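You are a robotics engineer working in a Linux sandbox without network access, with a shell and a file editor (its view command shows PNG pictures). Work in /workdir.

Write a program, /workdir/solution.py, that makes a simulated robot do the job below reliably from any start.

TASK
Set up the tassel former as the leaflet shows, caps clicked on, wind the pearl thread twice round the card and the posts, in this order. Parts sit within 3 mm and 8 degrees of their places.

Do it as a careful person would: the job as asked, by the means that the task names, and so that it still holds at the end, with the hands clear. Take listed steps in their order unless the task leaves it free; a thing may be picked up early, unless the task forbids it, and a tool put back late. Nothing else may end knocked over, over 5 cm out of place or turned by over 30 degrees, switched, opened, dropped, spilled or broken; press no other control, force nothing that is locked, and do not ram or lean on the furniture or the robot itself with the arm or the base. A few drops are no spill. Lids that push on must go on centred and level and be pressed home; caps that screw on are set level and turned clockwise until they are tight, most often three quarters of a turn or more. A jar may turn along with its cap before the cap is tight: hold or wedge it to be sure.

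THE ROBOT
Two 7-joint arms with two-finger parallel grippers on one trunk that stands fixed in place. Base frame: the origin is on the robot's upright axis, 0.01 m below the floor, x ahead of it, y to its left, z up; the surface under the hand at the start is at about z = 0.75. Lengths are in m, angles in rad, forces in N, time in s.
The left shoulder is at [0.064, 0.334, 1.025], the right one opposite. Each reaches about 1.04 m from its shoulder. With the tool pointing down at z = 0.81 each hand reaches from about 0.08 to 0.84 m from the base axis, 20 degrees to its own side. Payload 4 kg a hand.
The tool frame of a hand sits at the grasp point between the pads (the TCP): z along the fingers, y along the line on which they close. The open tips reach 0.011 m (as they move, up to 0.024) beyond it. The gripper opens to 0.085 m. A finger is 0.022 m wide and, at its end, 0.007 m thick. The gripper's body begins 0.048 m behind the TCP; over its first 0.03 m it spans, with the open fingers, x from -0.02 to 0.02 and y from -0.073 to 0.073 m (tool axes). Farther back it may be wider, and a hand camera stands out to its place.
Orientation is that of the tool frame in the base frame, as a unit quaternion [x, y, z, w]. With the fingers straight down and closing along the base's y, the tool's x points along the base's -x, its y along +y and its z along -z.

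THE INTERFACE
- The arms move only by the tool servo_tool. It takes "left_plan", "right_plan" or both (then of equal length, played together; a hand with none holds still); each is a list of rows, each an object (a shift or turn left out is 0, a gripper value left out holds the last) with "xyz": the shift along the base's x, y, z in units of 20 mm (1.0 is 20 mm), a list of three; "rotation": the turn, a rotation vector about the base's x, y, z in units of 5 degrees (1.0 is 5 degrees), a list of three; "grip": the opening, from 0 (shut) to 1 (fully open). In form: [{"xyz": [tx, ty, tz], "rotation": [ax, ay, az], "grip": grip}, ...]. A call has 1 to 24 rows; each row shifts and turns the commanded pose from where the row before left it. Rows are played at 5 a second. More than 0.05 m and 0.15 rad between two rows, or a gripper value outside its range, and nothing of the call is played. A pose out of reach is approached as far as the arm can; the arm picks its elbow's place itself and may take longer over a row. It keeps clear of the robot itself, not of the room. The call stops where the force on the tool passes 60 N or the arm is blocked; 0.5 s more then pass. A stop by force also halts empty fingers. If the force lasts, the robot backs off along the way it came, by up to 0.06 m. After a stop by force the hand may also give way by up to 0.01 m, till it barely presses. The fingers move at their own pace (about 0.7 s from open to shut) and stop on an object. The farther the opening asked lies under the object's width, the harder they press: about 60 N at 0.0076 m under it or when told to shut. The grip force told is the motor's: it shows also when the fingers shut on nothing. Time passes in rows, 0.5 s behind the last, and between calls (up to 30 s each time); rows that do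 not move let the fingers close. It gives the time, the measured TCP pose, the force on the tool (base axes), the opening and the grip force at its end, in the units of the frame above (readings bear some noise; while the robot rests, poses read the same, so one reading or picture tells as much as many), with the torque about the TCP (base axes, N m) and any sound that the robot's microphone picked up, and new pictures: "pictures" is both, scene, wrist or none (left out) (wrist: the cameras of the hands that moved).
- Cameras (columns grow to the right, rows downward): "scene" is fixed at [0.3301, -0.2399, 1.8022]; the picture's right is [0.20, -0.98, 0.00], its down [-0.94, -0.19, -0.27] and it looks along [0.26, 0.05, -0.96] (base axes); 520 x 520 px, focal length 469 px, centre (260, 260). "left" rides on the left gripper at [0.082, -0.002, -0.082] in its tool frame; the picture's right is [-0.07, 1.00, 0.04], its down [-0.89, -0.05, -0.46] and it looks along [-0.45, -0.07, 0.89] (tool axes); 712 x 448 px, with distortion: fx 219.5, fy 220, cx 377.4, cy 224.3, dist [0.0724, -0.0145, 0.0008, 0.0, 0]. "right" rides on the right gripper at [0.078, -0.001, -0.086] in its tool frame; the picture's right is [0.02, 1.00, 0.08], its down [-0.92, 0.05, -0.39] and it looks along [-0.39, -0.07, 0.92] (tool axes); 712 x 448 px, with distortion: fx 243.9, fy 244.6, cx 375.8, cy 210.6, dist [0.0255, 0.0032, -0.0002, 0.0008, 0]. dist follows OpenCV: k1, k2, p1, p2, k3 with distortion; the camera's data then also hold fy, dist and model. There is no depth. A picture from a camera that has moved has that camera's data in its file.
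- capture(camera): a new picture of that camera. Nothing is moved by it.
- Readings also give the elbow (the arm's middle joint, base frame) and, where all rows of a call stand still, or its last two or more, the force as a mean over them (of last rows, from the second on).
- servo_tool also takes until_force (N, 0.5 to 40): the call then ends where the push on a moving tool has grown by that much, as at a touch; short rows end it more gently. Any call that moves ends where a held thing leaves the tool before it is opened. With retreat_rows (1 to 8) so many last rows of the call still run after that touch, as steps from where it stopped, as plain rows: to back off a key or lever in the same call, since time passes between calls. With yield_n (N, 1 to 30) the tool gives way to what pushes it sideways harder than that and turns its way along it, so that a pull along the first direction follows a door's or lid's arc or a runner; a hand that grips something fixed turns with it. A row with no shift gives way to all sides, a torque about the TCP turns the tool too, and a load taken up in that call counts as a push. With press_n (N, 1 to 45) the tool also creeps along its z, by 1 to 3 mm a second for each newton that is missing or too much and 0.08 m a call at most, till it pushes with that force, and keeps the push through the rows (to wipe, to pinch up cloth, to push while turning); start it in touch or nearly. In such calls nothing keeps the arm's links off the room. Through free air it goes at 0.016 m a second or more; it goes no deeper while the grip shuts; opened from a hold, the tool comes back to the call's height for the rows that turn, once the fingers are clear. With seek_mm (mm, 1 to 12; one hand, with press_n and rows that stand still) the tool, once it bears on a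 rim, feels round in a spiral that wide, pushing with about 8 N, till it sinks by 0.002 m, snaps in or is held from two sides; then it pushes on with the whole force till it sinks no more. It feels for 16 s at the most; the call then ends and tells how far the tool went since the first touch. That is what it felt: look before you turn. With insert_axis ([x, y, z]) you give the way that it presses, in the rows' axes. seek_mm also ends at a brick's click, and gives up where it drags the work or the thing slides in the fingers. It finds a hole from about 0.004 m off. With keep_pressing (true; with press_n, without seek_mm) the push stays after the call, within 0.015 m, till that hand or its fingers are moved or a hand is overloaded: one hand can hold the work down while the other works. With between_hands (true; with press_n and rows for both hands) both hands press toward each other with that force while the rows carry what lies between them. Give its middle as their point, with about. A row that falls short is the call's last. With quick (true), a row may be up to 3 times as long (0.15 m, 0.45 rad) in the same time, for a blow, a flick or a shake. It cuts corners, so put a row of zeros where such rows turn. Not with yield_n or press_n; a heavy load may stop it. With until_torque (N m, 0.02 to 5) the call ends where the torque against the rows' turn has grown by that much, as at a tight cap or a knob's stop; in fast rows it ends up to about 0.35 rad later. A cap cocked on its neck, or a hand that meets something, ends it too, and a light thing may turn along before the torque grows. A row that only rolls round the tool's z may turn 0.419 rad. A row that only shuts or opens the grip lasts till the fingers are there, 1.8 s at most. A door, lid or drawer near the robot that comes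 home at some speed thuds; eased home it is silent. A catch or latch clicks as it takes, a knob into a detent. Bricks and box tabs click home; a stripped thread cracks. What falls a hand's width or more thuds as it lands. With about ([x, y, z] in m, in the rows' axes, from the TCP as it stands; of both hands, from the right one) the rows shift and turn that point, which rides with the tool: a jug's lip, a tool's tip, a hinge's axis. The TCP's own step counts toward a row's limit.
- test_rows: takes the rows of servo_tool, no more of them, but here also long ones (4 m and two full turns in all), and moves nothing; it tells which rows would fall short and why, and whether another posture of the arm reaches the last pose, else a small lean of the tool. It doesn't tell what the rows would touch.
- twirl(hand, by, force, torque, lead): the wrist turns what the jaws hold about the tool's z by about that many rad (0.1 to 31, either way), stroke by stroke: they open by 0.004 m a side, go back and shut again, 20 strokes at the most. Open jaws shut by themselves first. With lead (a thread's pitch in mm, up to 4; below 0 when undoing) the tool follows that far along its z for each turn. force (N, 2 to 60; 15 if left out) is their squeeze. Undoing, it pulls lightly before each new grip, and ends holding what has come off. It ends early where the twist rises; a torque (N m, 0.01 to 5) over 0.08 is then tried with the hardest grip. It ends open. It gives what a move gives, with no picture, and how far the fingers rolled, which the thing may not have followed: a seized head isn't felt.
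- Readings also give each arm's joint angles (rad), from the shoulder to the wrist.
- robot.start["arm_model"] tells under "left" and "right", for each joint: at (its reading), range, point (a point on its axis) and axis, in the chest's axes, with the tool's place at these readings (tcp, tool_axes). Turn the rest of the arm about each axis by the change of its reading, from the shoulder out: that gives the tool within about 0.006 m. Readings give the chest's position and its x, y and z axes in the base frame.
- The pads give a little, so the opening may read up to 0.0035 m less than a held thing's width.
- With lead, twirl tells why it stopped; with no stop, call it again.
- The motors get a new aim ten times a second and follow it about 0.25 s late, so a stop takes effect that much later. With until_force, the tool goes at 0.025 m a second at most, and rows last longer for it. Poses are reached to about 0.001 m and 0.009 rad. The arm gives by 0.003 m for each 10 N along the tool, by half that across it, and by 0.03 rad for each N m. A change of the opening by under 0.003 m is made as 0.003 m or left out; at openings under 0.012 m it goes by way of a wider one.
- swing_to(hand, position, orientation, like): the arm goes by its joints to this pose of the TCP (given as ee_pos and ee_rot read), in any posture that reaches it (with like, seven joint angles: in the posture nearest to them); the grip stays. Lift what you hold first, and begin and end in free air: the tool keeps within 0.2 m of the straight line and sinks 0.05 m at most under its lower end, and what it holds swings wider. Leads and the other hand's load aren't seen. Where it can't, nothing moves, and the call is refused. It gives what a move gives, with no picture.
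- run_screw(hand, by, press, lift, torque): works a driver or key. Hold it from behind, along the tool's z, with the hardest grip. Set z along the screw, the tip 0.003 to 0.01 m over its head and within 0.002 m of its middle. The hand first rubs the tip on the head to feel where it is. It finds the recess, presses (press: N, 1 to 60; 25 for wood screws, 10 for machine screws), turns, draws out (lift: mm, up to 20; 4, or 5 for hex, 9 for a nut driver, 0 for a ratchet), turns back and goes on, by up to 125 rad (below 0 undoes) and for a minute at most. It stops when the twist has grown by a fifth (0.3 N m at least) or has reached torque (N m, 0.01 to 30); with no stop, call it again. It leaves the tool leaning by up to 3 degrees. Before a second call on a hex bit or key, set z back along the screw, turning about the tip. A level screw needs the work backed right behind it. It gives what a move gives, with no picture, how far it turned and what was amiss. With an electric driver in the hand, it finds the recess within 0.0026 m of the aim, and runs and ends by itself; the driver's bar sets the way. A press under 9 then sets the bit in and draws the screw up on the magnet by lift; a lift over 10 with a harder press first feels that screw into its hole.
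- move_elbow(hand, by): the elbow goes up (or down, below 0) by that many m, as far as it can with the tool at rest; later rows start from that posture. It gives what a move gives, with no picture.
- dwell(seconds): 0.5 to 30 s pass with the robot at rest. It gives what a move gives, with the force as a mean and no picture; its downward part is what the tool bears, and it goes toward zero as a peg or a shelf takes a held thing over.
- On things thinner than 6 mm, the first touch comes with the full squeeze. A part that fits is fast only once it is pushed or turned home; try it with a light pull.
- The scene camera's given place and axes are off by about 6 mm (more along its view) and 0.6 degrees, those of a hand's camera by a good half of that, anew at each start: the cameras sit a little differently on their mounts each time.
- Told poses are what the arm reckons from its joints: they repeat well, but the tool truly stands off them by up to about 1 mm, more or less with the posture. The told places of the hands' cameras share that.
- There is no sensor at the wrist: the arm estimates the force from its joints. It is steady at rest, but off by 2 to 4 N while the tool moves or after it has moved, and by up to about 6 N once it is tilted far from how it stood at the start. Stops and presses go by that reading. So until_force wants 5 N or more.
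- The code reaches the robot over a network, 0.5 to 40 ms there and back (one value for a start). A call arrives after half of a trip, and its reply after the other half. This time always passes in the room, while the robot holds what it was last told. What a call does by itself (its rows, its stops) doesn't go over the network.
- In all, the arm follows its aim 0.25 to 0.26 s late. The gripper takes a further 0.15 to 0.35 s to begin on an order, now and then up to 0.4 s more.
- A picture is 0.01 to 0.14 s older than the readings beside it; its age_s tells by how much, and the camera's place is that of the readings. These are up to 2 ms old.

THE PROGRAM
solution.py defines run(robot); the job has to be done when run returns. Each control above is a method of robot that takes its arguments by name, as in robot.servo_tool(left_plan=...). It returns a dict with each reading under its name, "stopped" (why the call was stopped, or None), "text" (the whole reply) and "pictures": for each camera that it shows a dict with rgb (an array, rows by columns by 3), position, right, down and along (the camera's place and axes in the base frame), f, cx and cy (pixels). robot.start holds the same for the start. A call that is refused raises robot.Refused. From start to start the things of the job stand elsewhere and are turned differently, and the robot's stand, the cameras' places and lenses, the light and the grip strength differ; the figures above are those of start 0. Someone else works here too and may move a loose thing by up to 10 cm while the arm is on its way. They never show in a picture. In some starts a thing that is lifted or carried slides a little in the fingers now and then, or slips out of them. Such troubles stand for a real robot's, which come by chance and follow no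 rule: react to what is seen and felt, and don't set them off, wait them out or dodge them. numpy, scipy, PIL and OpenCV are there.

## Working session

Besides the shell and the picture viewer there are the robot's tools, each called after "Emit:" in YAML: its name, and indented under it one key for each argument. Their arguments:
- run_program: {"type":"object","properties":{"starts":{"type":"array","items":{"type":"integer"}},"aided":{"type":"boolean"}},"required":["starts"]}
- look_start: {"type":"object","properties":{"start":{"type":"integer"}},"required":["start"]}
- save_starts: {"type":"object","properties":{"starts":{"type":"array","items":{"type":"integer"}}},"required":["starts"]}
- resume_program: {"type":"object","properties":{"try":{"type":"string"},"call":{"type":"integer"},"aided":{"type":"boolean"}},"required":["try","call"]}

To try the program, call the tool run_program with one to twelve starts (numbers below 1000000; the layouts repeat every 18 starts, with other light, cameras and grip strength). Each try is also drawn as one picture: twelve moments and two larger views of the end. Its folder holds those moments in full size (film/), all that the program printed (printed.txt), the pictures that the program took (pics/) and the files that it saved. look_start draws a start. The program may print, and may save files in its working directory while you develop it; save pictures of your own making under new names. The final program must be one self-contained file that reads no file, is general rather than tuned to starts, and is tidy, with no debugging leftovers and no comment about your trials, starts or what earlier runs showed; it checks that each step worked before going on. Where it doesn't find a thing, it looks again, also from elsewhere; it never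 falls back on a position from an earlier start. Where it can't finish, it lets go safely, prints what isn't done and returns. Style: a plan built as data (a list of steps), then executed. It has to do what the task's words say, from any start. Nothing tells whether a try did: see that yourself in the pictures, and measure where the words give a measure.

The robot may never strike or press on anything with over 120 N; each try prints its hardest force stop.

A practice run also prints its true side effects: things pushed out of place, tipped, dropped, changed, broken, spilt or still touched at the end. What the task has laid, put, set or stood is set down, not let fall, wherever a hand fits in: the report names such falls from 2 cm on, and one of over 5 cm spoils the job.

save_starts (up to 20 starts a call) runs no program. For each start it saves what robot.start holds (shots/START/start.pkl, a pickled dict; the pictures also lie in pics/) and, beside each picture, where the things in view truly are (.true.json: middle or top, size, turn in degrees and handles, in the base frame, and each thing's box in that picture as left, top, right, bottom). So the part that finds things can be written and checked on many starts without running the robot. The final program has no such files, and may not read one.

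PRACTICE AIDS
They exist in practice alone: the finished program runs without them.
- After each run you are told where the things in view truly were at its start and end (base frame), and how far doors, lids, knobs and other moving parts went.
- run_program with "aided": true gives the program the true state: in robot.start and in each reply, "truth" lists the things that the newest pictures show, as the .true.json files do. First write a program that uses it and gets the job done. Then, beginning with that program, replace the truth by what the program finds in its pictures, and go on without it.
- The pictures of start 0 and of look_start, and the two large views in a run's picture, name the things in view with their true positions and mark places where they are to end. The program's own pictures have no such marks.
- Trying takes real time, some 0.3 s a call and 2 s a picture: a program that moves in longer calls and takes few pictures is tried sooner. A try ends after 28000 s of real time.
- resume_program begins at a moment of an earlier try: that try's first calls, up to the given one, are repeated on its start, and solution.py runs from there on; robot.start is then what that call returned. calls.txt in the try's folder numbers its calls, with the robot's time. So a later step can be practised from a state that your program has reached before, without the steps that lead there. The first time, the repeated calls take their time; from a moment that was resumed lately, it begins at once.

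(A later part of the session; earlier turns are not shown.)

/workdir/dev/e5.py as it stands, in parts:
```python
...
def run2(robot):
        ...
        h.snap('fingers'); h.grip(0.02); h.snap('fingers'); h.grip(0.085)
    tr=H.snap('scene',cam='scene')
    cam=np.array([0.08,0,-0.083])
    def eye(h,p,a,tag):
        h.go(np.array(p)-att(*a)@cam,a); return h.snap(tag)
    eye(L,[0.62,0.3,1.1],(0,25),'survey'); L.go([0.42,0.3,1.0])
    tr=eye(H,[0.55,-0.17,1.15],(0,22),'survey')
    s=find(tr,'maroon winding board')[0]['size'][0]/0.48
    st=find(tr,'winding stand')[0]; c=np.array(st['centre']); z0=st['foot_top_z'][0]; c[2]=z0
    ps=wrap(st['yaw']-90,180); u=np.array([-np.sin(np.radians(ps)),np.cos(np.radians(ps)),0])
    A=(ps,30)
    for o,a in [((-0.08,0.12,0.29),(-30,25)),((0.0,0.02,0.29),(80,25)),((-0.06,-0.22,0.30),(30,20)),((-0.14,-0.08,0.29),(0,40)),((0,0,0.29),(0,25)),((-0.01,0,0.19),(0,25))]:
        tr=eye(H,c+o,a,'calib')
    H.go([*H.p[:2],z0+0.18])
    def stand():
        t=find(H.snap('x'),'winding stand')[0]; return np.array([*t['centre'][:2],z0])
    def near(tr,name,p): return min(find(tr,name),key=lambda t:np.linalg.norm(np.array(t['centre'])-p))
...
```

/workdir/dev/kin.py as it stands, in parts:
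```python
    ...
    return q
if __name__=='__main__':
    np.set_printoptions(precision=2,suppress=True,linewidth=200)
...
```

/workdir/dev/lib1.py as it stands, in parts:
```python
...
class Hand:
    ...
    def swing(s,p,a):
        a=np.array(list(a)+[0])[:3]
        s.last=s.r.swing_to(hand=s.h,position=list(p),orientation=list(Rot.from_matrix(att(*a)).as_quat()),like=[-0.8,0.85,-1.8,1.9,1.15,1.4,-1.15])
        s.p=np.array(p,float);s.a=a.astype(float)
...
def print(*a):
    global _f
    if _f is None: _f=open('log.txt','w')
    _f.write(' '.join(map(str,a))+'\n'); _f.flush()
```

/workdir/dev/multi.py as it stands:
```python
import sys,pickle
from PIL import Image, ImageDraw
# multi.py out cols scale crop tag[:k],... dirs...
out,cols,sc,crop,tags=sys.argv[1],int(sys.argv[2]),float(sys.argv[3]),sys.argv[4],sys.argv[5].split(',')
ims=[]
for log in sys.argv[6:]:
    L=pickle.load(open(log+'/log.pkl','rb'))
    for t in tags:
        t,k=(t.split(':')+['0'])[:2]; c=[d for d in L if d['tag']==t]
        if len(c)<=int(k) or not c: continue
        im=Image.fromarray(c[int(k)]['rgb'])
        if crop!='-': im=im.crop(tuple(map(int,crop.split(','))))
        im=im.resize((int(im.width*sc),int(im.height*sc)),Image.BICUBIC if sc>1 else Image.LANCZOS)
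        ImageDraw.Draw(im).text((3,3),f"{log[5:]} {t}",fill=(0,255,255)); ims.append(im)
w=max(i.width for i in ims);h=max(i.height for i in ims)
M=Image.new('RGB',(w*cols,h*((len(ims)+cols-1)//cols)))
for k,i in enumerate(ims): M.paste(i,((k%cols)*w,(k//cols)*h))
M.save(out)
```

View /workdir/v/a.png

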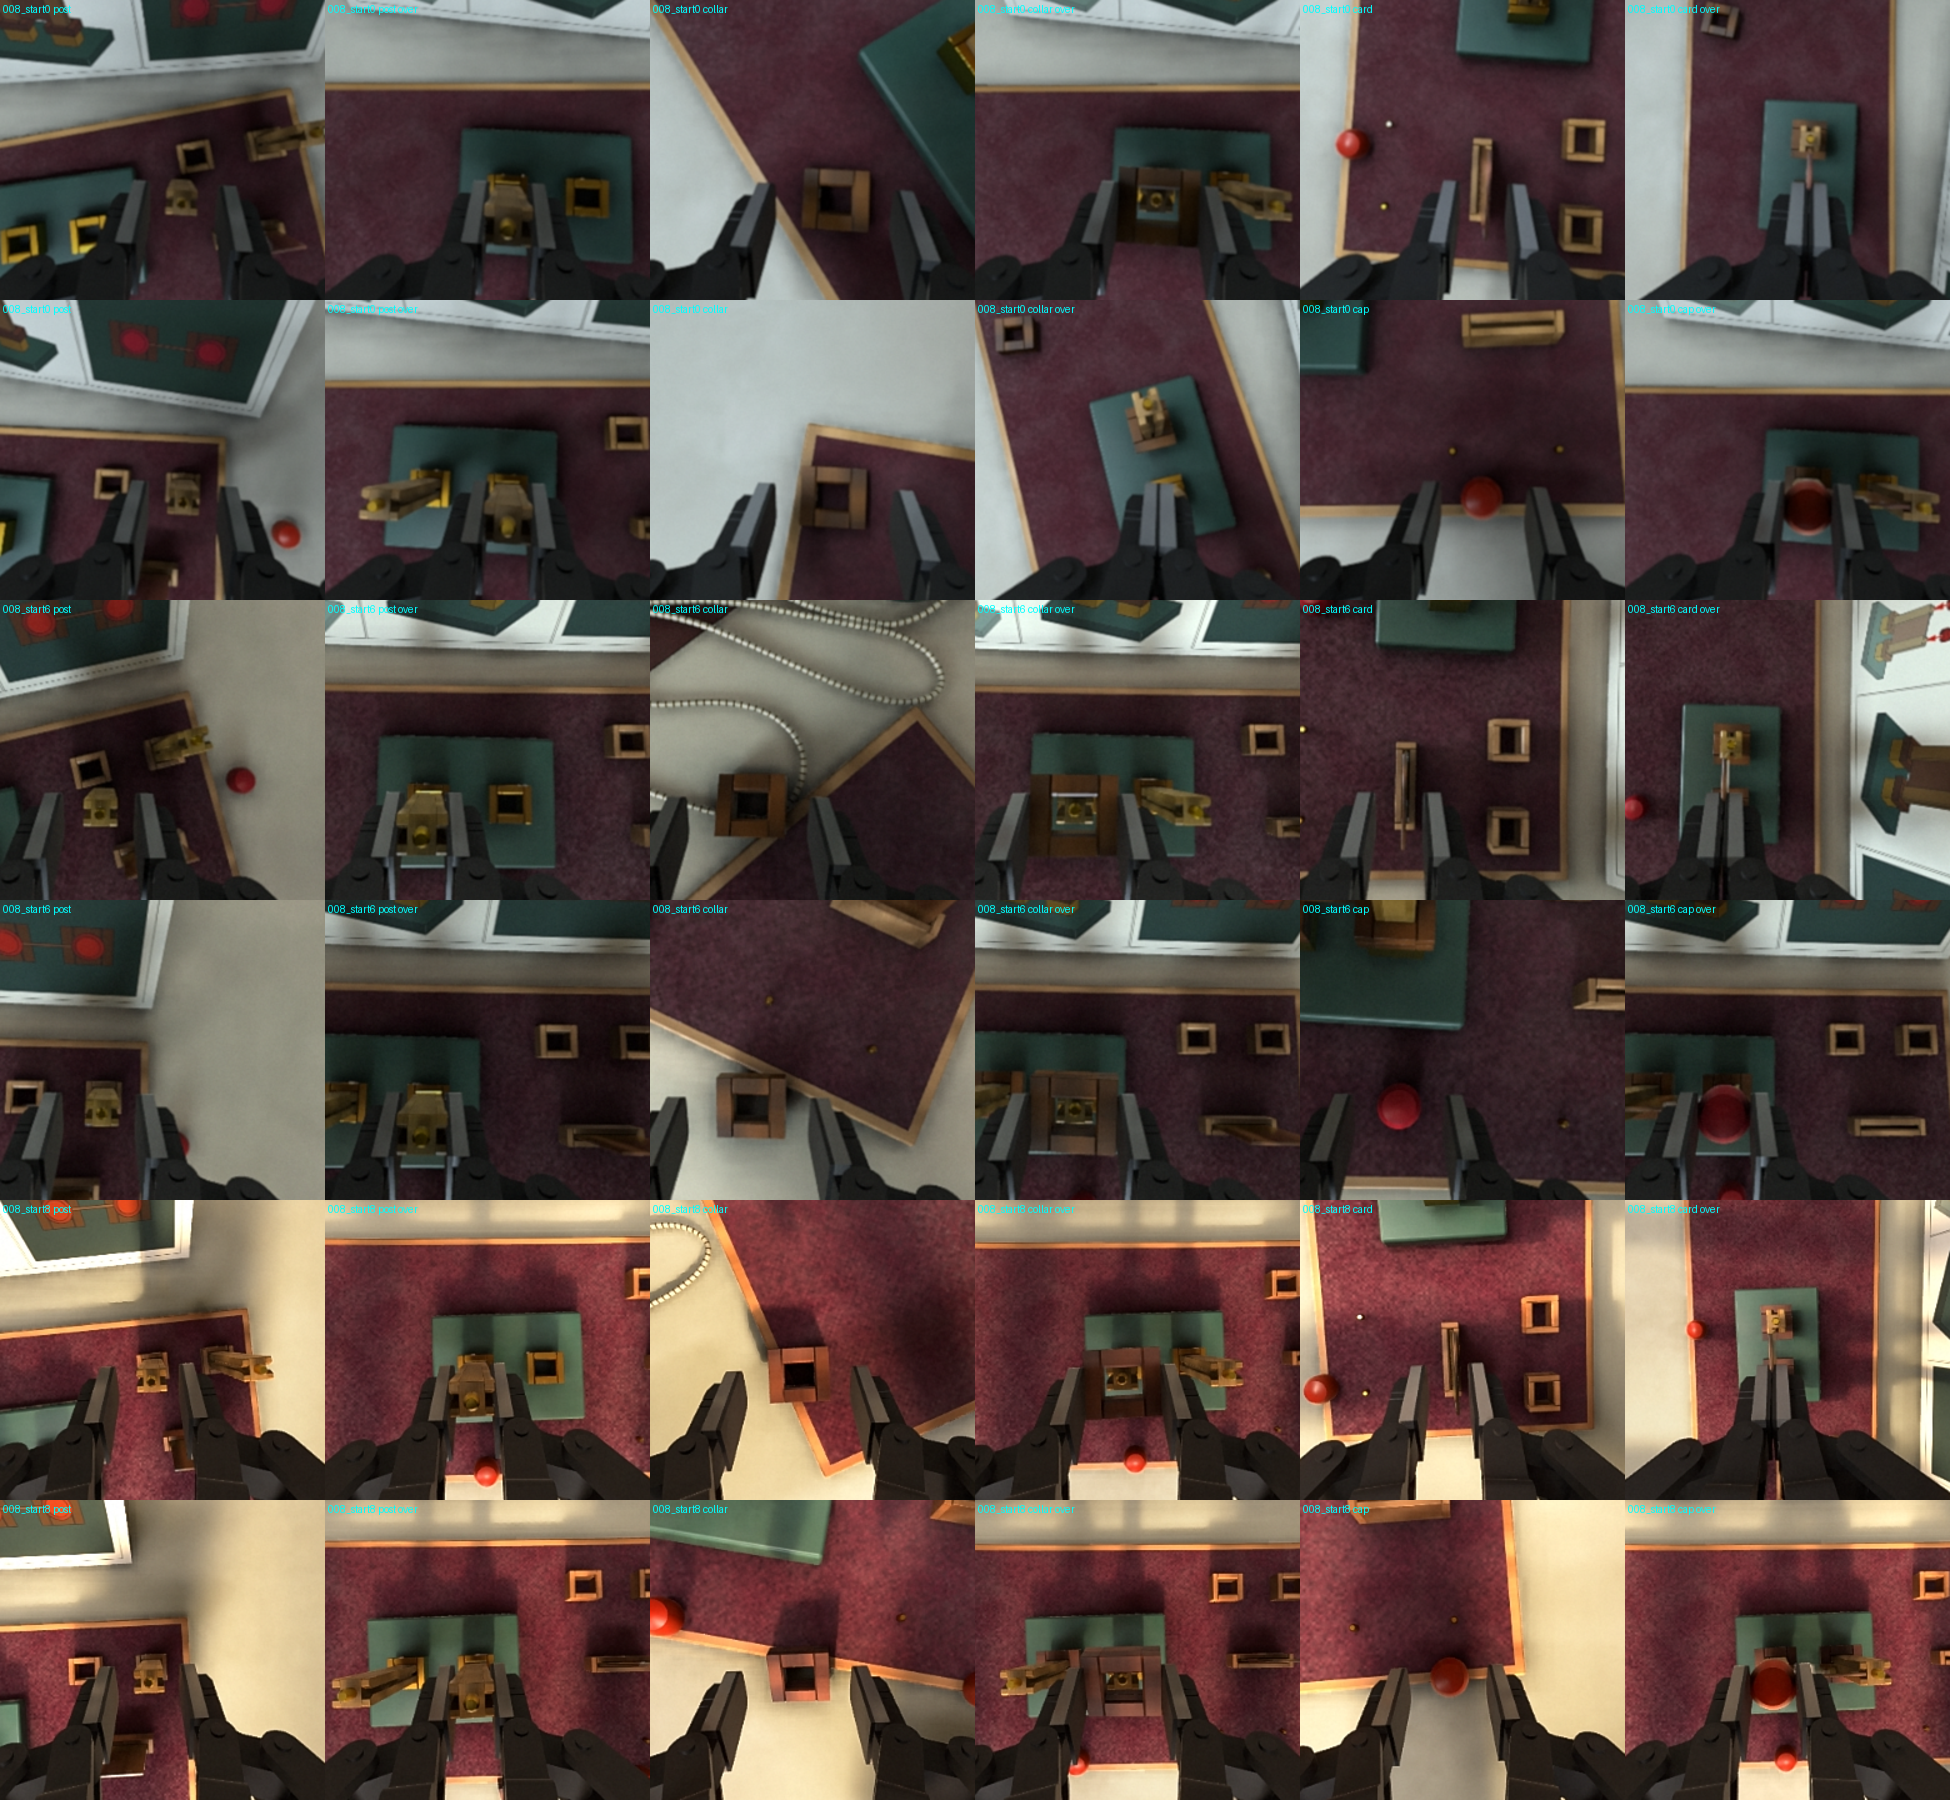

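```bash
cd /workdir; python3 dev/multi.py v/a.png 4 1.3 180,0,540,280 "post spy:0","post spy:1","card spy","card done spy" runs/008_start0 runs/008_start6 runs/008_start8
```

```text
(no output)
```

View /workdir/v/a.png

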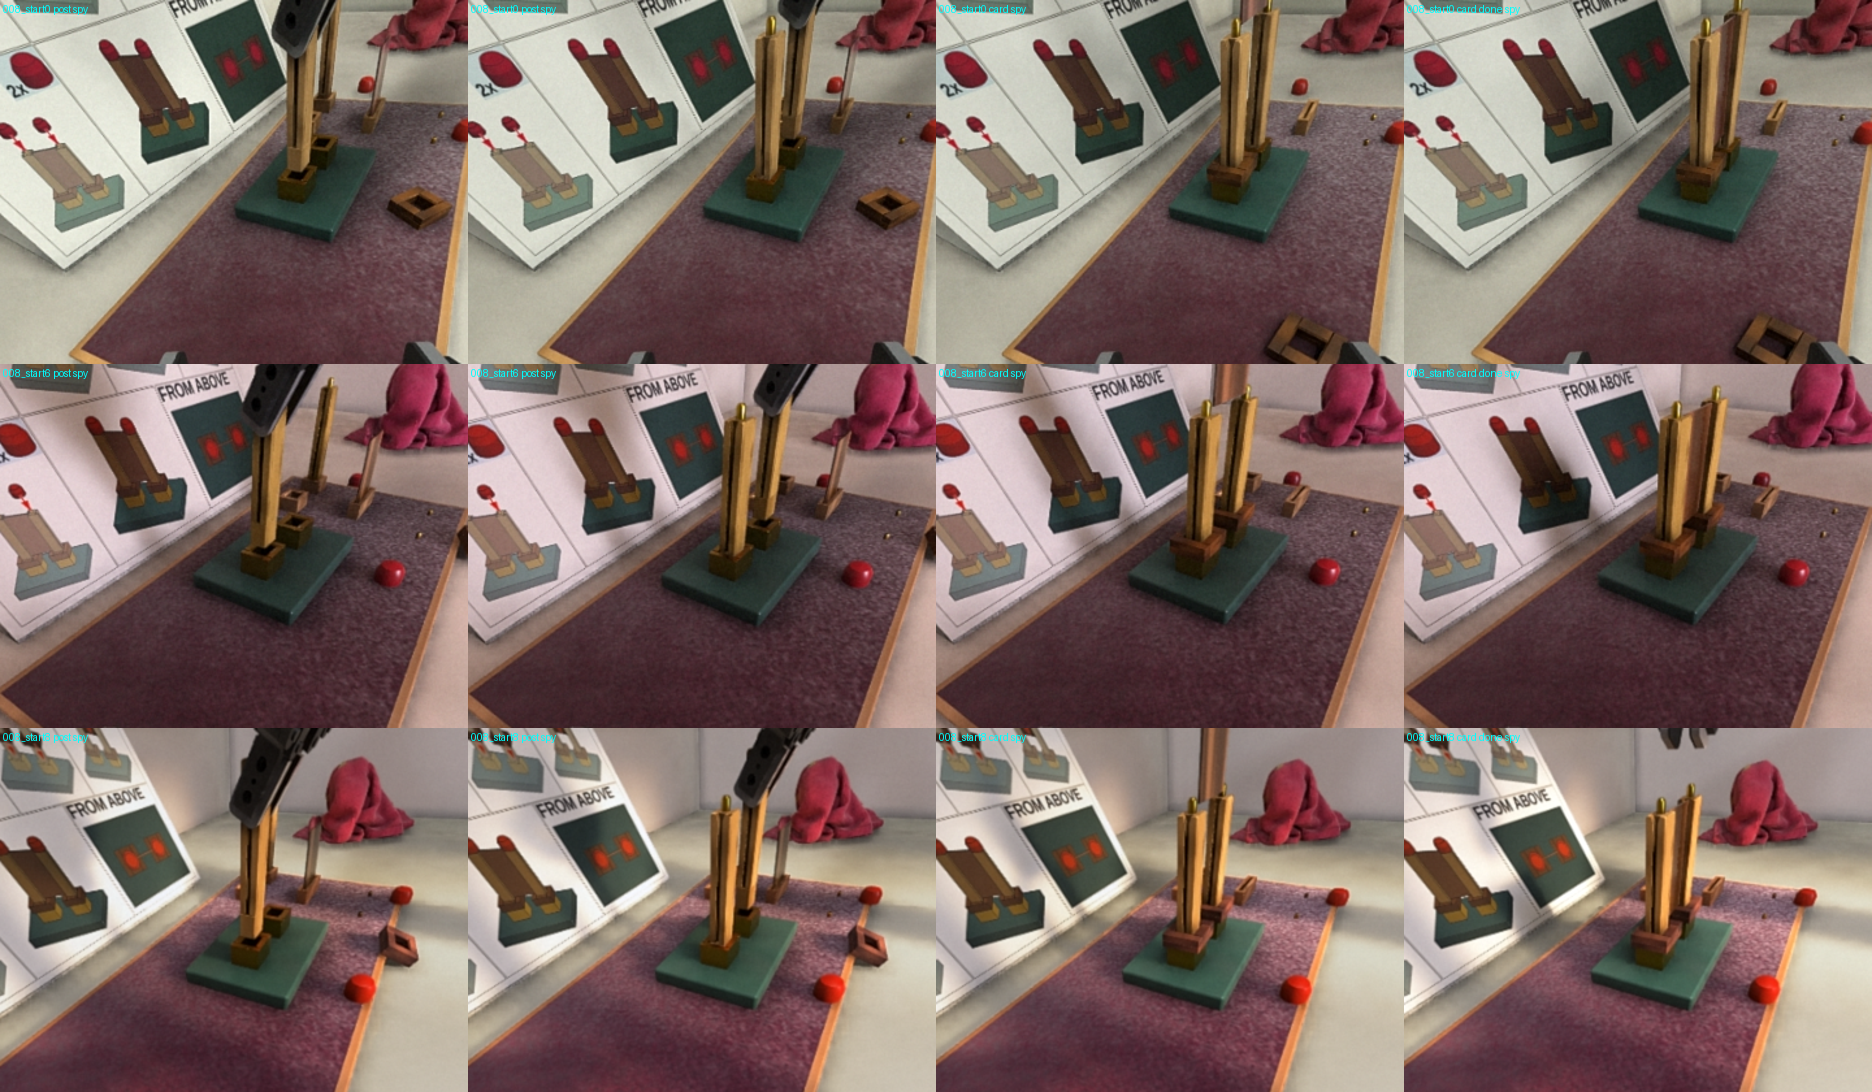

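```bash
cd /workdir; cat > dev/zoom.py <<'E'
import sys,pickle,numpy as np,cv2
# zoom.py out cols  run:tag:k:name:j:halfwidth ...   (perspective-true crop centred on a thing)
def crop(d,c,hw,N=300):
    C=np.array(d['position']); a=np.array(c)-C; D=np.linalg.norm(a); a/=D
    r=np.cross(a,[0,0,1.]) if abs(a[2])<0.9 else np.cross(d['down'],a); r/=np.linalg.norm(r); dn=np.cross(a,r)
    g=np.linspace(-hw,hw,N); P=a*D+g[None,:,None]*r+g[:,None,None]*dn
    Q=P.reshape(-1,3)@np.array([d['right'],d['down'],d['along']]).T
    K=np.array([[d['f'],0,d['cx']],[0,d.get('fy',d['f']),d['cy']],[0,0,1]])
    uv=cv2.projectPoints(Q,np.zeros(3),np.zeros(3),K,np.array(d.get('dist',np.zeros(5))))[0].reshape(N,N,2).astype(np.float32)
    return cv2.remap(d['rgb'],uv,None,cv2.INTER_CUBIC),np.degrees(np.arcsin(-a[2]))
if __name__=='__main__':
    ims=[]
    for s in sys.argv[3:]:
        run,tag,k,name,j,hw=s.split(':'); L=pickle.load(open(f'runs/{run}/log.pkl','rb')); d=[x for x in L if x['tag']==tag][int(k)]
        t=[t for t in d['truth'] if name in t['name']][int(j)]
        im,el=crop(d,t['centre'],float(hw)); im=(255*(im/255.)**0.7).astype(np.uint8); cv2.putText(im,f'{el:.0f} {t["size"]}',(2,12),0,0.4,(0,255,255)); ims.append(im)
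    c=int(sys.argv[2]); ims+=[ims[0]*0]*(-len(ims)%c)
    cv2.imwrite(sys.argv[1],np.vstack([np.hstack(ims[i:i+c]) for i in range(0,len(ims),c)])[...,::-1])
E
python3 dev/zoom.py v/a.png 5 "008_start8:post spy:0:cap:0:0.025" "008_start8:post spy:0:cap:1:0.025" "008_start6:post spy:0:cap:0:0.025" "008_start6:post spy:0:cap:1:0.025" "008_start68:cap:0:cap:0:0.025" "008_start68:cap:1:cap:-1:0.025" "008_start68:post spy:0:cap:0:0.025" "008_start68:post spy:0:cap:1:0.025" "008_start6:cap:0:cap:0:0.025" "008_start8:calib:5:stand:0:0.06" "008_start8:post spy:0:stand:0:0.06" "008_start8:card spy:0:grooved:0:0.07" "008_start7:card spy:0:grooved:0:0.07" "008_start8:card:0:laminate:0:0.04" "008_start8:card look:0:laminate:0:0.05"
```

```text
Traceback (most recent call last):
  File "/workdir/dev/zoom.py", line 14, in <module>
    run,tag,k,name,j,hw=s.split(':'); L=pickle.load(open(f'runs/{run}/log.pkl','rb')); d=[x for x in L if x['tag']==tag][int(k)]
                                                                                         ~~~~~~~~~~~~~~~~~~~~~~~~~~~~~~~^^^^^^^^
IndexError: list index out of range
```

View /workdir/v/a.png

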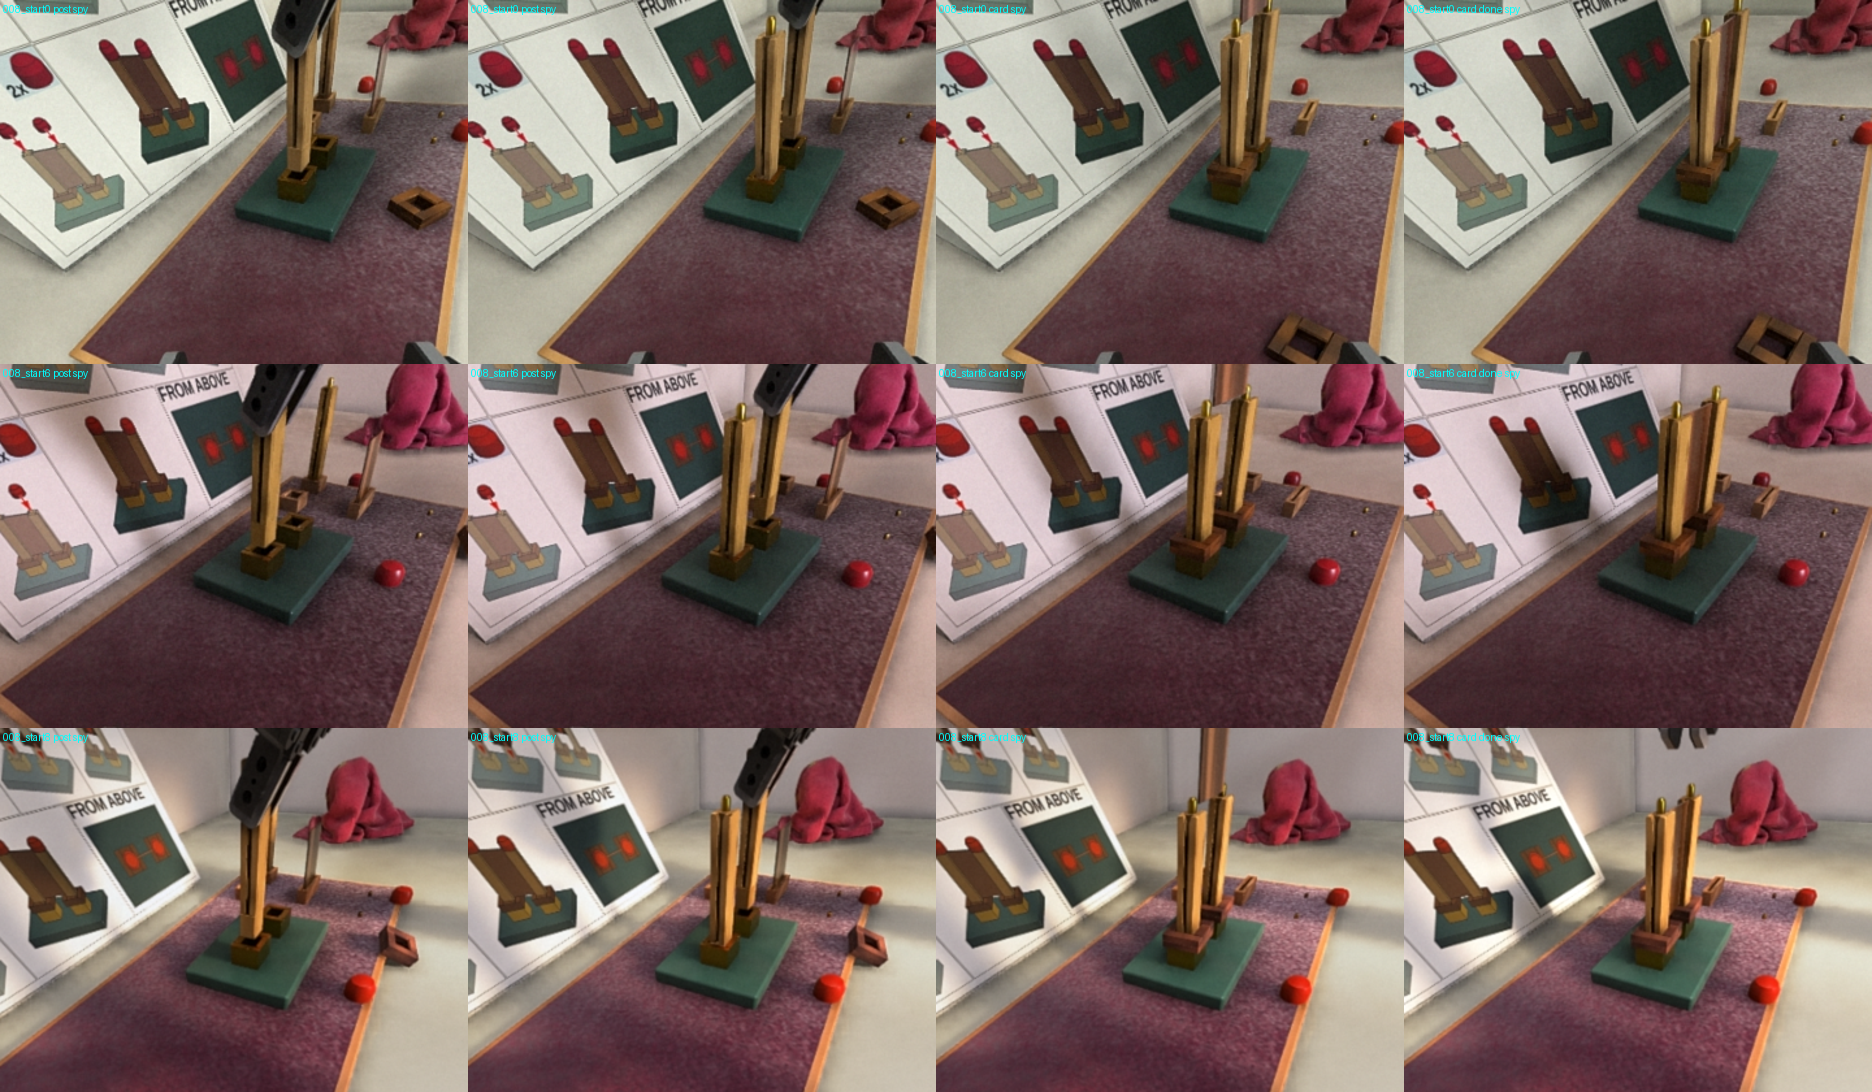

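```bash
cd /workdir; mkdir -p src; cat > src/a_geo.py <<'E'
"""Set up the tassel former and wind the pearl thread twice round it.

The right hand builds, the left hand watches from the side and fetches what lies
out of the right hand's reach. Things are found by fitting models of them to the
hand cameras' pictures. Poses are 4x4 matrices; models are given in millimetres.
"""
import itertools

import cv2
import numpy as np
from scipy import ndimage
from scipy.spatial.transform import Rotation

X, Y, Z = np.eye(3)
MM = 0.001
DEG = np.pi / 180
CORNERS = np.array(list(itertools.product((-1.0, 1.0), repeat=3)))
inv, norm = np.linalg.inv, np.linalg.norm


# ---------------------------------------------------------------- geometry

def frame(place=(0, 0, 0), axes=np.eye(3)):
    pose = np.eye(4)
    pose[:3, :3], pose[:3, 3] = axes, place
    return pose


def turn(axis, degrees):
    return frame(axes=Rotation.from_rotvec(axis * degrees * DEG).as_matrix())


def carry(pose, points):
    """Points of a body under one pose, or under each of a stack of poses."""
    moved = np.asarray(points) @ np.swapaxes(pose[..., :3, :3], -1, -2)
    return moved + (pose[:3, 3] if pose.ndim == 2 else pose[:, None, :3, 3])


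def nudged(pose, steps, axes=np.eye(3)):
    """The pose after a shift and a turn about its own origin, both along the given axes."""
    steps = np.asarray(steps, float)
    out = np.broadcast_to(pose, steps.shape[:-1] + (4, 4)).copy()
    out[..., :3, :3] = Rotation.from_rotvec(steps[..., 3:] @ axes.T).as_matrix() @ pose[:3, :3]
    out[..., :3, 3] += steps[..., :3] @ axes.T
    return out


def lattice(*ranges):
    return np.stack(np.meshgrid(*ranges, indexing="ij"), -1).reshape(-1, len(ranges)).astype(float)


def span(reach, step):
    count = int(round(reach / step))
    return np.arange(-count, count + 1) * step


def unit(vectors):
    return vectors / np.maximum(norm(vectors, axis=-1, keepdims=True), 1e-12)


def wrap(degrees, period=360):
    return (degrees + period / 2) % period - period / 2


def bearing(vector):
    return np.arctan2(vector[..., 1], vector[..., 0]) / DEG


def angle(a, b):
    return np.arccos(np.clip(unit(a) @ unit(b), -1, 1)) / DEG


def entry(origin, rays, half):
    """How far along each ray a box about the origin of coordinates begins (inf: missed)."""
    slope = 1 / np.where(np.abs(rays) < 1e-9, 1e-9, rays)
    middle, spread = -origin * slope, half * np.abs(slope)
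    near, far = (middle - spread).max(-1), (middle + spread).min(-1)
    return np.where((near < far) & (far > 0), near, np.inf)


def clearance(points, boxes):
    """Distance from each point to the nearest of the boxes (pose, half size); below 0 inside."""
    least = np.full(len(points), np.inf)
    for pose, half in boxes:
        excess = np.abs((points - pose[:3, 3]) @ pose[:3, :3]) - half
        least = np.minimum(least, norm(np.maximum(excess, 0), axis=1) + np.minimum(excess.max(1), 0))
    return least


# ---------------------------------------------------------------- models

class Shape:
    """A body as solid boxes, short edge pieces and sample points on its surface."""

    def __init__(self, scale, colour=None):
        self.k, self.colour = scale * MM, colour
        self.boxes = []
        self.ends, self.faces = np.zeros((0, 2, 3)), np.zeros((0, 2, 3))
        self.smooth = np.zeros(0, bool)
        self.skin, self.area = np.zeros((0, 3)), np.zeros((0, 3))

    def edge(self, a, b, face, other, step, smooth=False):
        """An edge between two faces; a smooth one shows only on the silhouette."""
        count = max(1, int(round(norm(b - a) / step)))
        knots = np.linspace(a, b, count + 1) * self.k
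        self.ends = np.r_[self.ends, np.stack([knots[:-1], knots[1:]], 1)]
        self.faces = np.r_[self.faces, [[face, other]] * count]
        self.smooth = np.r_[self.smooth, [smooth] * count]

    def ring(self, middle, half, face, side, step):
        """A level rectangle of edges; its side faces look out (1) or in (-1), or it is flat (0)."""
        for out, along in ((X, Y), (-X, Y), (Y, X), (-Y, X)):
            mid, reach = middle + out * [*half, 0], along * [*half, 0]
            self.edge(mid - reach, mid + reach, face, out * side if side else face, step)

    def solid(self, middle, half, patch=None):
        middle, half = np.array(middle, float), np.array(half, float)
        self.boxes.append((frame(middle * self.k), half * self.k))
        for axis, sign in itertools.product(range(3), (-1, 1)) if patch else ():
            counts = np.maximum(1, np.round(2 * half / patch)).astype(int)
            ranges = [((np.arange(n) + 0.5) / n * 2 - 1) * h for n, h in zip(counts, half)]
            ranges[axis] = [sign * half[axis]]
            points = lattice(*ranges) + middle
            area = np.eye(3)[axis] * sign * 4 * half.prod() / half[axis] / len(points)
            self.skin = np.r_[self.skin, points * self.k]
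            self.area = np.r_[self.area, [area] * len(points)]

    def block(self, middle, half, step, patch=None):
        self.solid(middle, half, patch)
        middle, half = np.array(middle, float), np.array(half, float)
        for up in (Z, -Z):
            self.ring(middle + up * half, half[:2], up, 1, step)
        for a, b in itertools.product((X, -X), (Y, -Y)):
            self.edge(middle + (a + b - Z) * half, middle + (a + b + Z) * half, a, b, step)

    def turned(self, profile, sectors):
        """A body of revolution from (radius, height) pairs, bottom to top."""
        around = np.arange(sectors) * 2 * np.pi / sectors
        mesh = np.array([[[r * np.cos(t), r * np.sin(t), z] for t in around] for r, z in profile])
        beside = np.roll(mesh, -1, 1)
        area = np.cross(beside[:-1] - mesh[1:], beside[1:] - mesh[:-1]) / 2
        face = unit(area)
        for i, j in np.ndindex(face.shape[:2]):
            if i:
                self.edge(mesh[i, j], beside[i, j], face[i - 1, j], face[i, j], np.inf, True)
            if profile[i][1] != profile[i + 1][1]:
                self.edge(mesh[i, j], mesh[i + 1, j], face[i, j - 1], face[i, j], np.inf, True)
        middles = (mesh[1:] + mesh[:-1] + beside[1:] + beside[:-1]) / 4
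        self.skin = np.r_[self.skin, middles.reshape(-1, 3) * self.k]
        self.area = np.r_[self.area, area.reshape(-1, 3)]

    def placed(self, pose):
        return [(pose @ local, half) for local, half in self.boxes]


SOCKET_Y = 29.8
POST_HOLDERS = ((70, -134.7), (70, -199.4))
CARD_HOLDER = (-3, -168)


def make_shapes(scale):
    """The things of the job. Each has z up and its long level axis along y when in its place."""
    shapes = {name: Shape(scale, colour) for name, colour in dict(
        board=None, stand="green", post="wood", collar="wood", card="wood", cap="red", bead="teal").items()}
    board, stand, post, collar, card, cap, bead = shapes.values()
    board.block((0, 0, -5), (120, 240, 5), 25)
    board.ring(0 * Z, (114, 234), Z, 0, 25)
    for x, y in POST_HOLDERS:
        board.solid((x, y, 9), (12.5, 14.5, 9))
    board.solid((*CARD_HOLDER, 9), (6.5, 29.5, 9))
    stand.block((0, 0, 8), (50, 70, 8), 14, 25)
    for y in (SOCKET_Y, -SOCKET_Y):
        stand.block((0, y, 26), (12.5, 14.5, 10), 14)
    post.block((0, 0, 0), (7, 9, 56), 14, 9)
    post.turned([(3, 56), (3, 63), (2, 65), (0, 66)], 6)
    post.solid((0, 0, 60.5), (2, 2, 4.5))
    for up in (Z, -Z):
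        collar.ring(6 * up, (16.6, 18.6), up, 1, 12)
        collar.ring(6 * up, (7.6, 9.6), up, -1, 12)
    for a, b in itertools.product((X, -X), (Y, -Y)):
        collar.edge(16.6 * a + 18.6 * b - 6 * Z, 16.6 * a + 18.6 * b + 6 * Z, a, b, 12)
    for sign in (-1, 1):
        collar.solid((0, sign * 14.1, 0), (16.6, 4.5, 6), 9)
        collar.solid((sign * 12.1, 0, 0), (4.5, 9.6, 6), 9)
    card.block((0, 0, 0), (1, 24, 40), 12, 12)
    cap.turned([(0, -9), (10.5, -9), (12, -3), (11.3, 3), (8.5, 9), (0, 9)], 16)
    cap.solid((0, 0, 0), (10.5, 10.5, 9))
    bead.turned([(0, -7.5), (5, -7.5), (8.6, -3), (8.6, 3), (5, 7.5), (0, 7.5)], 12)
    bead.solid((0, 0, 0), (7.5, 7.5, 7.5))
    return shapes


def tip_reach(gap):
    """How far the fingertips stand beyond the TCP at this opening."""
    return np.sqrt(0.0575 ** 2 - (gap / 2 - 0.0055) ** 2) - 0.0332


def gripper_boxes(gap, camera):
    """The gripper at this opening, with its camera and wrist, as boxes in the tool frame."""
    tip, boxes = tip_reach(gap), []
    for side in (-1, 1):
        def link(a, b, width, thickness):
            a, b = np.array([0, side * a[0], a[1]]), np.array([0, side * b[0], b[1]])
            along = unit(b - a)
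            axes = np.c_[X, np.cross(along, X), along]
            boxes.append((frame((a + b) / 2, axes), np.array([width, thickness, norm(b - a) / 2])))
        y = gap / 2
        link((y + 0.00375, tip), (y + 0.00375, tip - 0.0375), 0.011, 0.00375)
        link((y + 0.006, tip - 0.008), (y + 0.011, tip - 0.04), 0.008, 0.005)
        link((y + 0.003, tip - 0.042), (y + 0.032, tip - 0.052), 0.0135, 0.009)
        link((y + 0.007, tip - 0.042), (0.0127, -0.078), 0.0195, 0.007)
        link((y + 0.0255, tip - 0.051), (0.055 + 0.3 * y, -0.085), 0.0135, 0.007)
    boxes.append((frame([0, 0, -0.11]), np.array([0.038, 0.045, 0.045])))
    boxes.append((frame([0, 0, -0.24]), np.array([0.047, 0.047, 0.09])))
    boxes.append((frame(camera - [0, 0, 0.015]), np.array([0.025, 0.035, 0.025])))
    return boxes
E
cat > src/b_view.py <<'E'


# ---------------------------------------------------------------- pictures

# From log RGB to brightness, red over green and green over blue.
TONE = np.array([[1 / 3, 1, 0], [1 / 3, -1, 1], [1 / 3, 0, -1]], np.float32)
CONTRAST = np.array([1, 2, 2], np.float32)
BLACK = 6.0


def sample(image, pixels, method=cv2.INTER_LINEAR):
    """The image's values at an array of (column, row) positions."""
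    flat = pixels.reshape(-1, 2).astype(np.float32)
    grid = np.resize(flat, (len(flat) // 512 + 1, 512, 2))
    values = cv2.remap(image, grid, None, method, borderMode=cv2.BORDER_REPLICATE)
    return values.reshape((-1,) + image.shape[2:])[:len(flat)].reshape(pixels.shape[:-1] + image.shape[2:])


class Camera:
    """A camera's lens, and what has been learned of its mounting error and its colours."""

    def __init__(self, picture):
        self.focal = np.array([picture["f"], picture.get("fy", picture["f"])], float)
        self.centre = np.array([picture["cx"], picture["cy"]], float)
        self.dist = np.array(picture.get("dist", np.zeros(5)), float)
        self.size = np.array(picture["rgb"].shape[1::-1])
        self.mount = np.eye(4)
        self.white = self.felt = None
        seen = (lattice(range(self.size[1]), range(self.size[0]))[:, ::-1] - self.centre) / self.focal
        ideal = seen.copy()
        for _ in range(12):
            ideal = np.clip(ideal + 0.7 * (seen - self.bend(ideal)), -2.5, 2.5)
        self.rays = np.c_[ideal, np.ones(len(ideal))].reshape(self.size[1], self.size[0], 3).astype(np.float32)
        self.widest = min(norm(ideal, axis=1).max(), 1.9)

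    def bend(self, ideal):
        k1, k2, p1, p2, k3 = self.dist
        x, y = ideal[..., 0], ideal[..., 1]
        r = x * x + y * y
        grow = 1 + r * (k1 + r * (k2 + r * k3)) + 2 * (p1 * y + p2 * x)
        return np.stack([x * grow + p2 * r, y * grow + p1 * r], -1)

    def project(self, points):
        """Pixels of points in the camera's frame, and whether they lie in the picture."""
        ideal = np.clip(points[..., :2] / np.maximum(points[..., 2:], 0.005), -2.2, 2.2)
        pixels = self.bend(ideal) * self.focal + self.centre
        inside = ((pixels > 3) & (pixels < self.size - 4)).all(-1)
        return pixels, inside & (points[..., 2] > 0.02) & (norm(ideal, axis=-1) < self.widest)


class View:
    """One picture, with the robot's parts that may show in it."""

    def __init__(self, camera, picture, robot_boxes=(), tool=None, gap=None):
        self.camera, self.robot_boxes, self.tool, self.gap = camera, list(robot_boxes), tool, gap
        axes = np.array([picture["right"], picture["down"], picture["along"]], float).T
        self.told = frame(picture["position"], Rotation.from_matrix(axes).as_matrix())
        self.rgb = cv2.GaussianBlur(picture["rgb"].astype(np.float32), (0, 0), 0.6) + BLACK
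        self.tone = np.log(self.rgb) @ TONE
        self.block([])

    @property
    def pose(self):
        return self.told @ self.camera.mount

    def block(self, boxes):
        """Note what stands in the way: the robot and these boxes."""
        rays = self.camera.rays[::2, ::2]
        self.depth = np.full(rays.shape[:2], 9.0, np.float32)
        for pose, half in self.robot_boxes + boxes:
            local = inv(self.pose) @ pose
            corners = carry(local, CORNERS * half)
            origin = -local[:3, 3] @ local[:3, :3]
            if corners[:, 2].max() < 0.02 or (np.abs(origin) < half).all():
                continue
            pixels = self.camera.project(corners)[0] / 2
            (u0, v0), (u1, v1) = np.maximum([pixels.min(0) - 3, pixels.max(0) + 4], 0).astype(int)
            window = self.depth[v0:v1, u0:u1]
            window[:] = np.minimum(window, entry(origin, rays[v0:v1, u0:u1] @ local[:3, :3], half + 0.0004))

    def sight(self, points):
        """Pixels of points in the camera's frame, and whether they can be seen."""
        pixels, inside = self.camera.project(points)
        return pixels, inside & (points[..., 2] < sample(self.depth, pixels / 2, cv2.INTER_NEAREST) + 0.003)

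    def read(self, image, points):
        """An image's values at points in the room, and whether the points can be seen."""
        pixels, seen = self.sight(carry(inv(self.pose), points))
        return sample(image, pixels), seen

    def ground(self, pixels, height):
        """Where the pixels' rays meet a level plane."""
        rays = sample(self.camera.rays, np.asarray(pixels)) @ self.pose[:3, :3].T
        return self.pose[:3, 3] + rays * (height - self.pose[2, 3]) / np.minimum(rays[..., 2:], -1e-3)


def unhidden(shape, eyes, points):
    """Which of a shape's points its own boxes leave in sight, for each place of the eye."""
    free = np.ones((len(eyes), len(points)), bool)
    for local, half in shape.boxes if len(shape.boxes) > 2 else ():
        free &= entry((eyes - local[:3, 3])[:, None], points - eyes[:, None], half - 0.0002) > 1
    return free


def outline(view, shape, poses):
    """The shape's edge pieces in the picture, for a stack of poses in the camera's frame.

    Gives their ends in pixels, their normals, and their lengths as seen (0 where hidden).
    """
    eyes, middles = inv(poses)[:, :3, 3], shape.ends.mean(1)
    facing = (np.einsum("nsk,sfk->nsf", eyes[:, None] - middles, shape.faces) > 0).sum(-1)
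    points = carry(poses, shape.ends.reshape(-1, 3)).reshape(len(poses), -1, 2, 3)
    pixels, seen = view.sight(points)
    seen = seen.all(-1) & np.where(shape.smooth, facing == 1, facing > 0) & unhidden(shape, eyes, middles)
    along = pixels[:, :, 1] - pixels[:, :, 0]
    length = norm(along, axis=-1) * seen * np.where(facing == 1, 1, 0.5)
    return pixels, unit(along)[..., ::-1] * [1, -1], length


def find_edges(view, shape, pose, reach):
    """Match the shape's edge pieces to the colour edges within some pixels of them."""
    pixels, normals, length = (part[0] for part in outline(view, shape, pose[None]))
    use = length > 0.8
    pixels, normals, length = pixels[use], normals[use], length[use]
    offsets = span(reach + 1.5, 0.5)
    along = pixels[:, :1] + np.linspace(0.12, 0.88, 7)[:, None] * (pixels[:, 1:] - pixels[:, :1])
    profile = sample(view.rgb, along[:, None] + offsets[:, None, None] * normals[:, None, None]).mean(2)
    change, level = profile[:, 2:] - profile[:, :-2], profile[:, 1:-1]
    slope = norm(change / level.mean(1, keepdims=True) @ TONE * CONTRAST, axis=-1)
    strength = norm(change / level @ TONE * CONTRAST, axis=-1)[:, 1:-1]
    before, at, after = slope[:, :-2], slope[:, 1:-1], slope[:, 2:]
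    peak = (at > before) & (at >= after)
    where = offsets[2:-2] + 0.25 * (after - before) / np.maximum(2 * at - before - after, 1e-6) * peak
    merit = peak * strength / (strength + 0.25) * np.exp(-0.5 * (where / (0.8 * reach)) ** 2)
    best = np.arange(len(merit)), merit.argmax(1)
    weight = peak[best] * strength[best] ** 2 / (strength[best] ** 2 + 0.1 ** 2) * np.minimum(length / 8, 1)
    points = shape.ends.mean(1)[use]
    target = (view.camera.project(carry(pose, points))[0] * normals).sum(1) + where[best]
    return points, normals, target, weight


def settle(layout, spread, reaches=(4, 3, 2, 1.5)):
    """Adjust unknowns until the models' edges lie on those in the pictures.

    layout(unknowns) lists (view, shape, pose in the camera's frame); spread is how far
    each unknown may be expected to lie from 0.
    """
    spread = np.array(spread, float)
    x = np.zeros(len(spread))
    for reach in reaches:
        matches = [find_edges(*sighting, reach) for sighting in layout(x * spread)]
        trust = np.concatenate([match[3] for match in matches])

        def misses(trial):
            return np.concatenate([
                (view.camera.project(carry(pose, points))[0] * normals).sum(1) - target
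                for (view, _, pose), (points, normals, target, _) in zip(layout(trial * spread), matches)])

        miss = misses(x)
        slopes = np.stack([(misses(x + 0.01 * e) - miss) / 0.01 for e in np.eye(len(x))], 1)
        step = np.zeros(len(x))
        for _ in range(6):
            weight = trust / (1 + ((miss + slopes @ step) / (0.35 * reach)) ** 2) / 0.5 ** 2
            step = -np.linalg.solve(slopes.T * weight @ slopes + np.eye(len(x)), slopes.T * weight @ miss + x)
        x += step
    return x * spread
E
cat > dev/off.py <<'E'
# offline helpers
import sys,pickle,glob,time
SRC=sorted(glob.glob('/workdir/src/[a-z]_*.py'))
exec(compile(''.join(open(f).read() for f in SRC),'all','exec'))
np.set_printoptions(precision=2,suppress=True,linewidth=200)
def load(run):
    L=pickle.load(open(f'/workdir/runs/{run}/log.pkl','rb')); return L
def mkview(d,cams):
    c=cams.get(d['cam']) or cams.setdefault(d['cam'],Camera(d))
    if d['cam']=='scene': v=View(c,d)
    else:
        T=frame(d['p'],d['R']); v=View(c,d,[(T@p,h) for p,h in gripper_boxes(d['gap'],carry(inv(T),d['position']))],T,d['gap'])
    v.d=d; return v
def true(d,name): return [t for t in d['truth'] if name in t['name'] and 'centre' in t]
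def tpose(t,foot=False):
    p=np.array(t['centre'],float)
    if foot: p[2]=t['foot_top_z'][0]
    return frame(p)@turn(Z,wrap(t['yaw']-90,180))
def draw(v,items,centre=None,hw=None,N=320,mask=False,gamma=0.7):
    im=(255*(np.clip(v.rgb-BLACK,0,255)/255.)**gamma).astype(np.uint8)
    if mask: im[cv2.resize(v.depth,im.shape[1::-1],interpolation=0)<8,2]=160
    if centre is None: k=1;o=np.zeros(2)
    else:
        c=carry(inv(v.pose),centre); r=hw*v.camera.focal[0]/max(c[2],0.02); k=N/2/r; o=v.camera.project(c)[0]-r
        im=cv2.warpAffine(im,np.array([[k,0,-o[0]*k],[0,k,-o[1]*k]]),(N,N),flags=cv2.INTER_CUBIC)
    im=np.ascontiguousarray(im)
    for sh,T in items:
        px,n,l=outline(v,sh,(inv(v.pose)@T)[None])
        for (a,b),w in zip((px[0]-o)*k,l[0]):
            if w>0: cv2.line(im,tuple(((a*.8+b*.2)*16).astype(int)),tuple(((a*.2+b*.8)*16).astype(int)),(0,255,255),1,cv2.LINE_AA,4)
    return im
def sheet(ims,c,out='/workdir/v/a.png'):
    ims=list(ims)+[ims[0]*0]*(-len(ims)%c)
    cv2.imwrite(out,np.vstack([np.hstack(ims[i:i+c]) for i in range(0,len(ims),c)])[...,::-1])
def label(im,s): cv2.putText(im,s,(2,12),0,0.42,(255,255,0)); return im
RUNS=['008_start%d'%i for i in (0,1,4,5,6,7,8,68)]
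E
cat > dev/t1.py <<'E'
from off import *
ims=[];out={}
for run in RUNS:
    L=load(run);cams={};t0=time.time()
    V=[mkview(d,cams) for d in L if d['tag']=='calib']; d=V[4].d
    tb=true(d,'board')[0]; s=tb['size'][0]/0.48; S=tpose(true(d,'stand')[0],True); B=tpose(tb); B[2,3]=S[2,3]
    sh=make_shapes(s)
    def parts(x):
        k=np.diag([1+x[13]]*3+[1])
        return nudged(np.eye(4),x[:6]),nudged(B,[x[6],x[7],x[8],0,0,x[9]])@k,nudged(S,[x[10],x[11],x[8],0,0,x[12]])@k
    def layout(x):
        m,b,st=parts(x)
        return [(v,sh[n],inv(v.told@m)@T) for v in V for n,T in (('board',b),('stand',st))]
    x=settle(layout,[.004]*3+[.007]*3+[.01,.01,.01,.03,.01,.01,.03,.02],(8,6,4,3,2,2,1.5))
    m,b,st=parts(x); cams['right'].mount=m
    print(run,'mount',x[:3]*1000,x[3:6]/DEG,'board',x[6:9]*1000,round(x[9]/DEG,1),'stand',x[10:12]*1000,round(x[12]/DEG,1),'s',round(x[13]*100,2),round(time.time()-t0,1))
    out[run]=(m,b,st)
    if run in RUNS[4:7]:
        ims+=[draw(V[5],[(sh['stand'],st)],st[:3,3]+Z*.02,0.08,480),draw(V[3],[(sh['stand'],st)],st[:3,3]+Z*.02,0.08,480),draw(V[0],[(sh['board'],b)],carry(b,[-.1*s,.22*s,0]),0.05,480),cv2.resize(draw(V[0],[],mask=True),(480,480))]
sheet(ims,4)
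E
rm v/a.png; cd dev; python3 t1.py
```

```text
008_start0 mount [ 0.3  -4.41 -3.84] [0.06 0.07 0.42] board [0.94 0.53 2.59] 0.1 stand [0.7  0.89] 0.0 s -0.71 0.7
008_start1 mount [1.55 1.5  5.61] [-0.34  0.12  0.23] board [-0.15 -0.36 -0.86] 0.3 stand [-0.75 -0.4 ] 0.2 s -0.55 0.6
008_start4 mount [ 4.74 -2.45  8.25] [-0.35  0.32 -0.13] board [ 0.79 -1.16 -2.46] 0.4 stand [ 1.2  -0.26] -0.0 s -0.97 0.6
008_start5 mount [-0.4   1.03  6.64] [-0.1  -0.1   0.36] board [ 0.12  1.7  -2.99] 0.4 stand [0.38 1.1 ] -0.1 s -0.45 0.5
008_start6 mount [-0.38  0.56 -5.01] [0.44 0.18 0.03] board [0.27 0.43 0.52] -0.5 stand [-0.23  0.48] -0.5 s -0.65 0.7
008_start7 mount [ 2.54 -3.29  1.41] [-0.11  0.38 -0.16] board [ 1.06  0.65 -1.76] 0.3 stand [0.63 0.92] -0.1 s -0.66 0.5
008_start8 mount [ 2.93 -0.86 -1.74] [ 0.15 -0.33  0.28] board [ 0.56 -1.07  0.29] 0.4 stand [ 0.82 -0.52] -0.5 s -0.43 0.5
008_start68 mount [ 0.86 -1.05 -2.59] [-0.23  0.31 -0.13] board [ 1.08 -1.09  0.26] -0.3 stand [ 1.06 -1.14] -0.4 s -0.55 0.6
```

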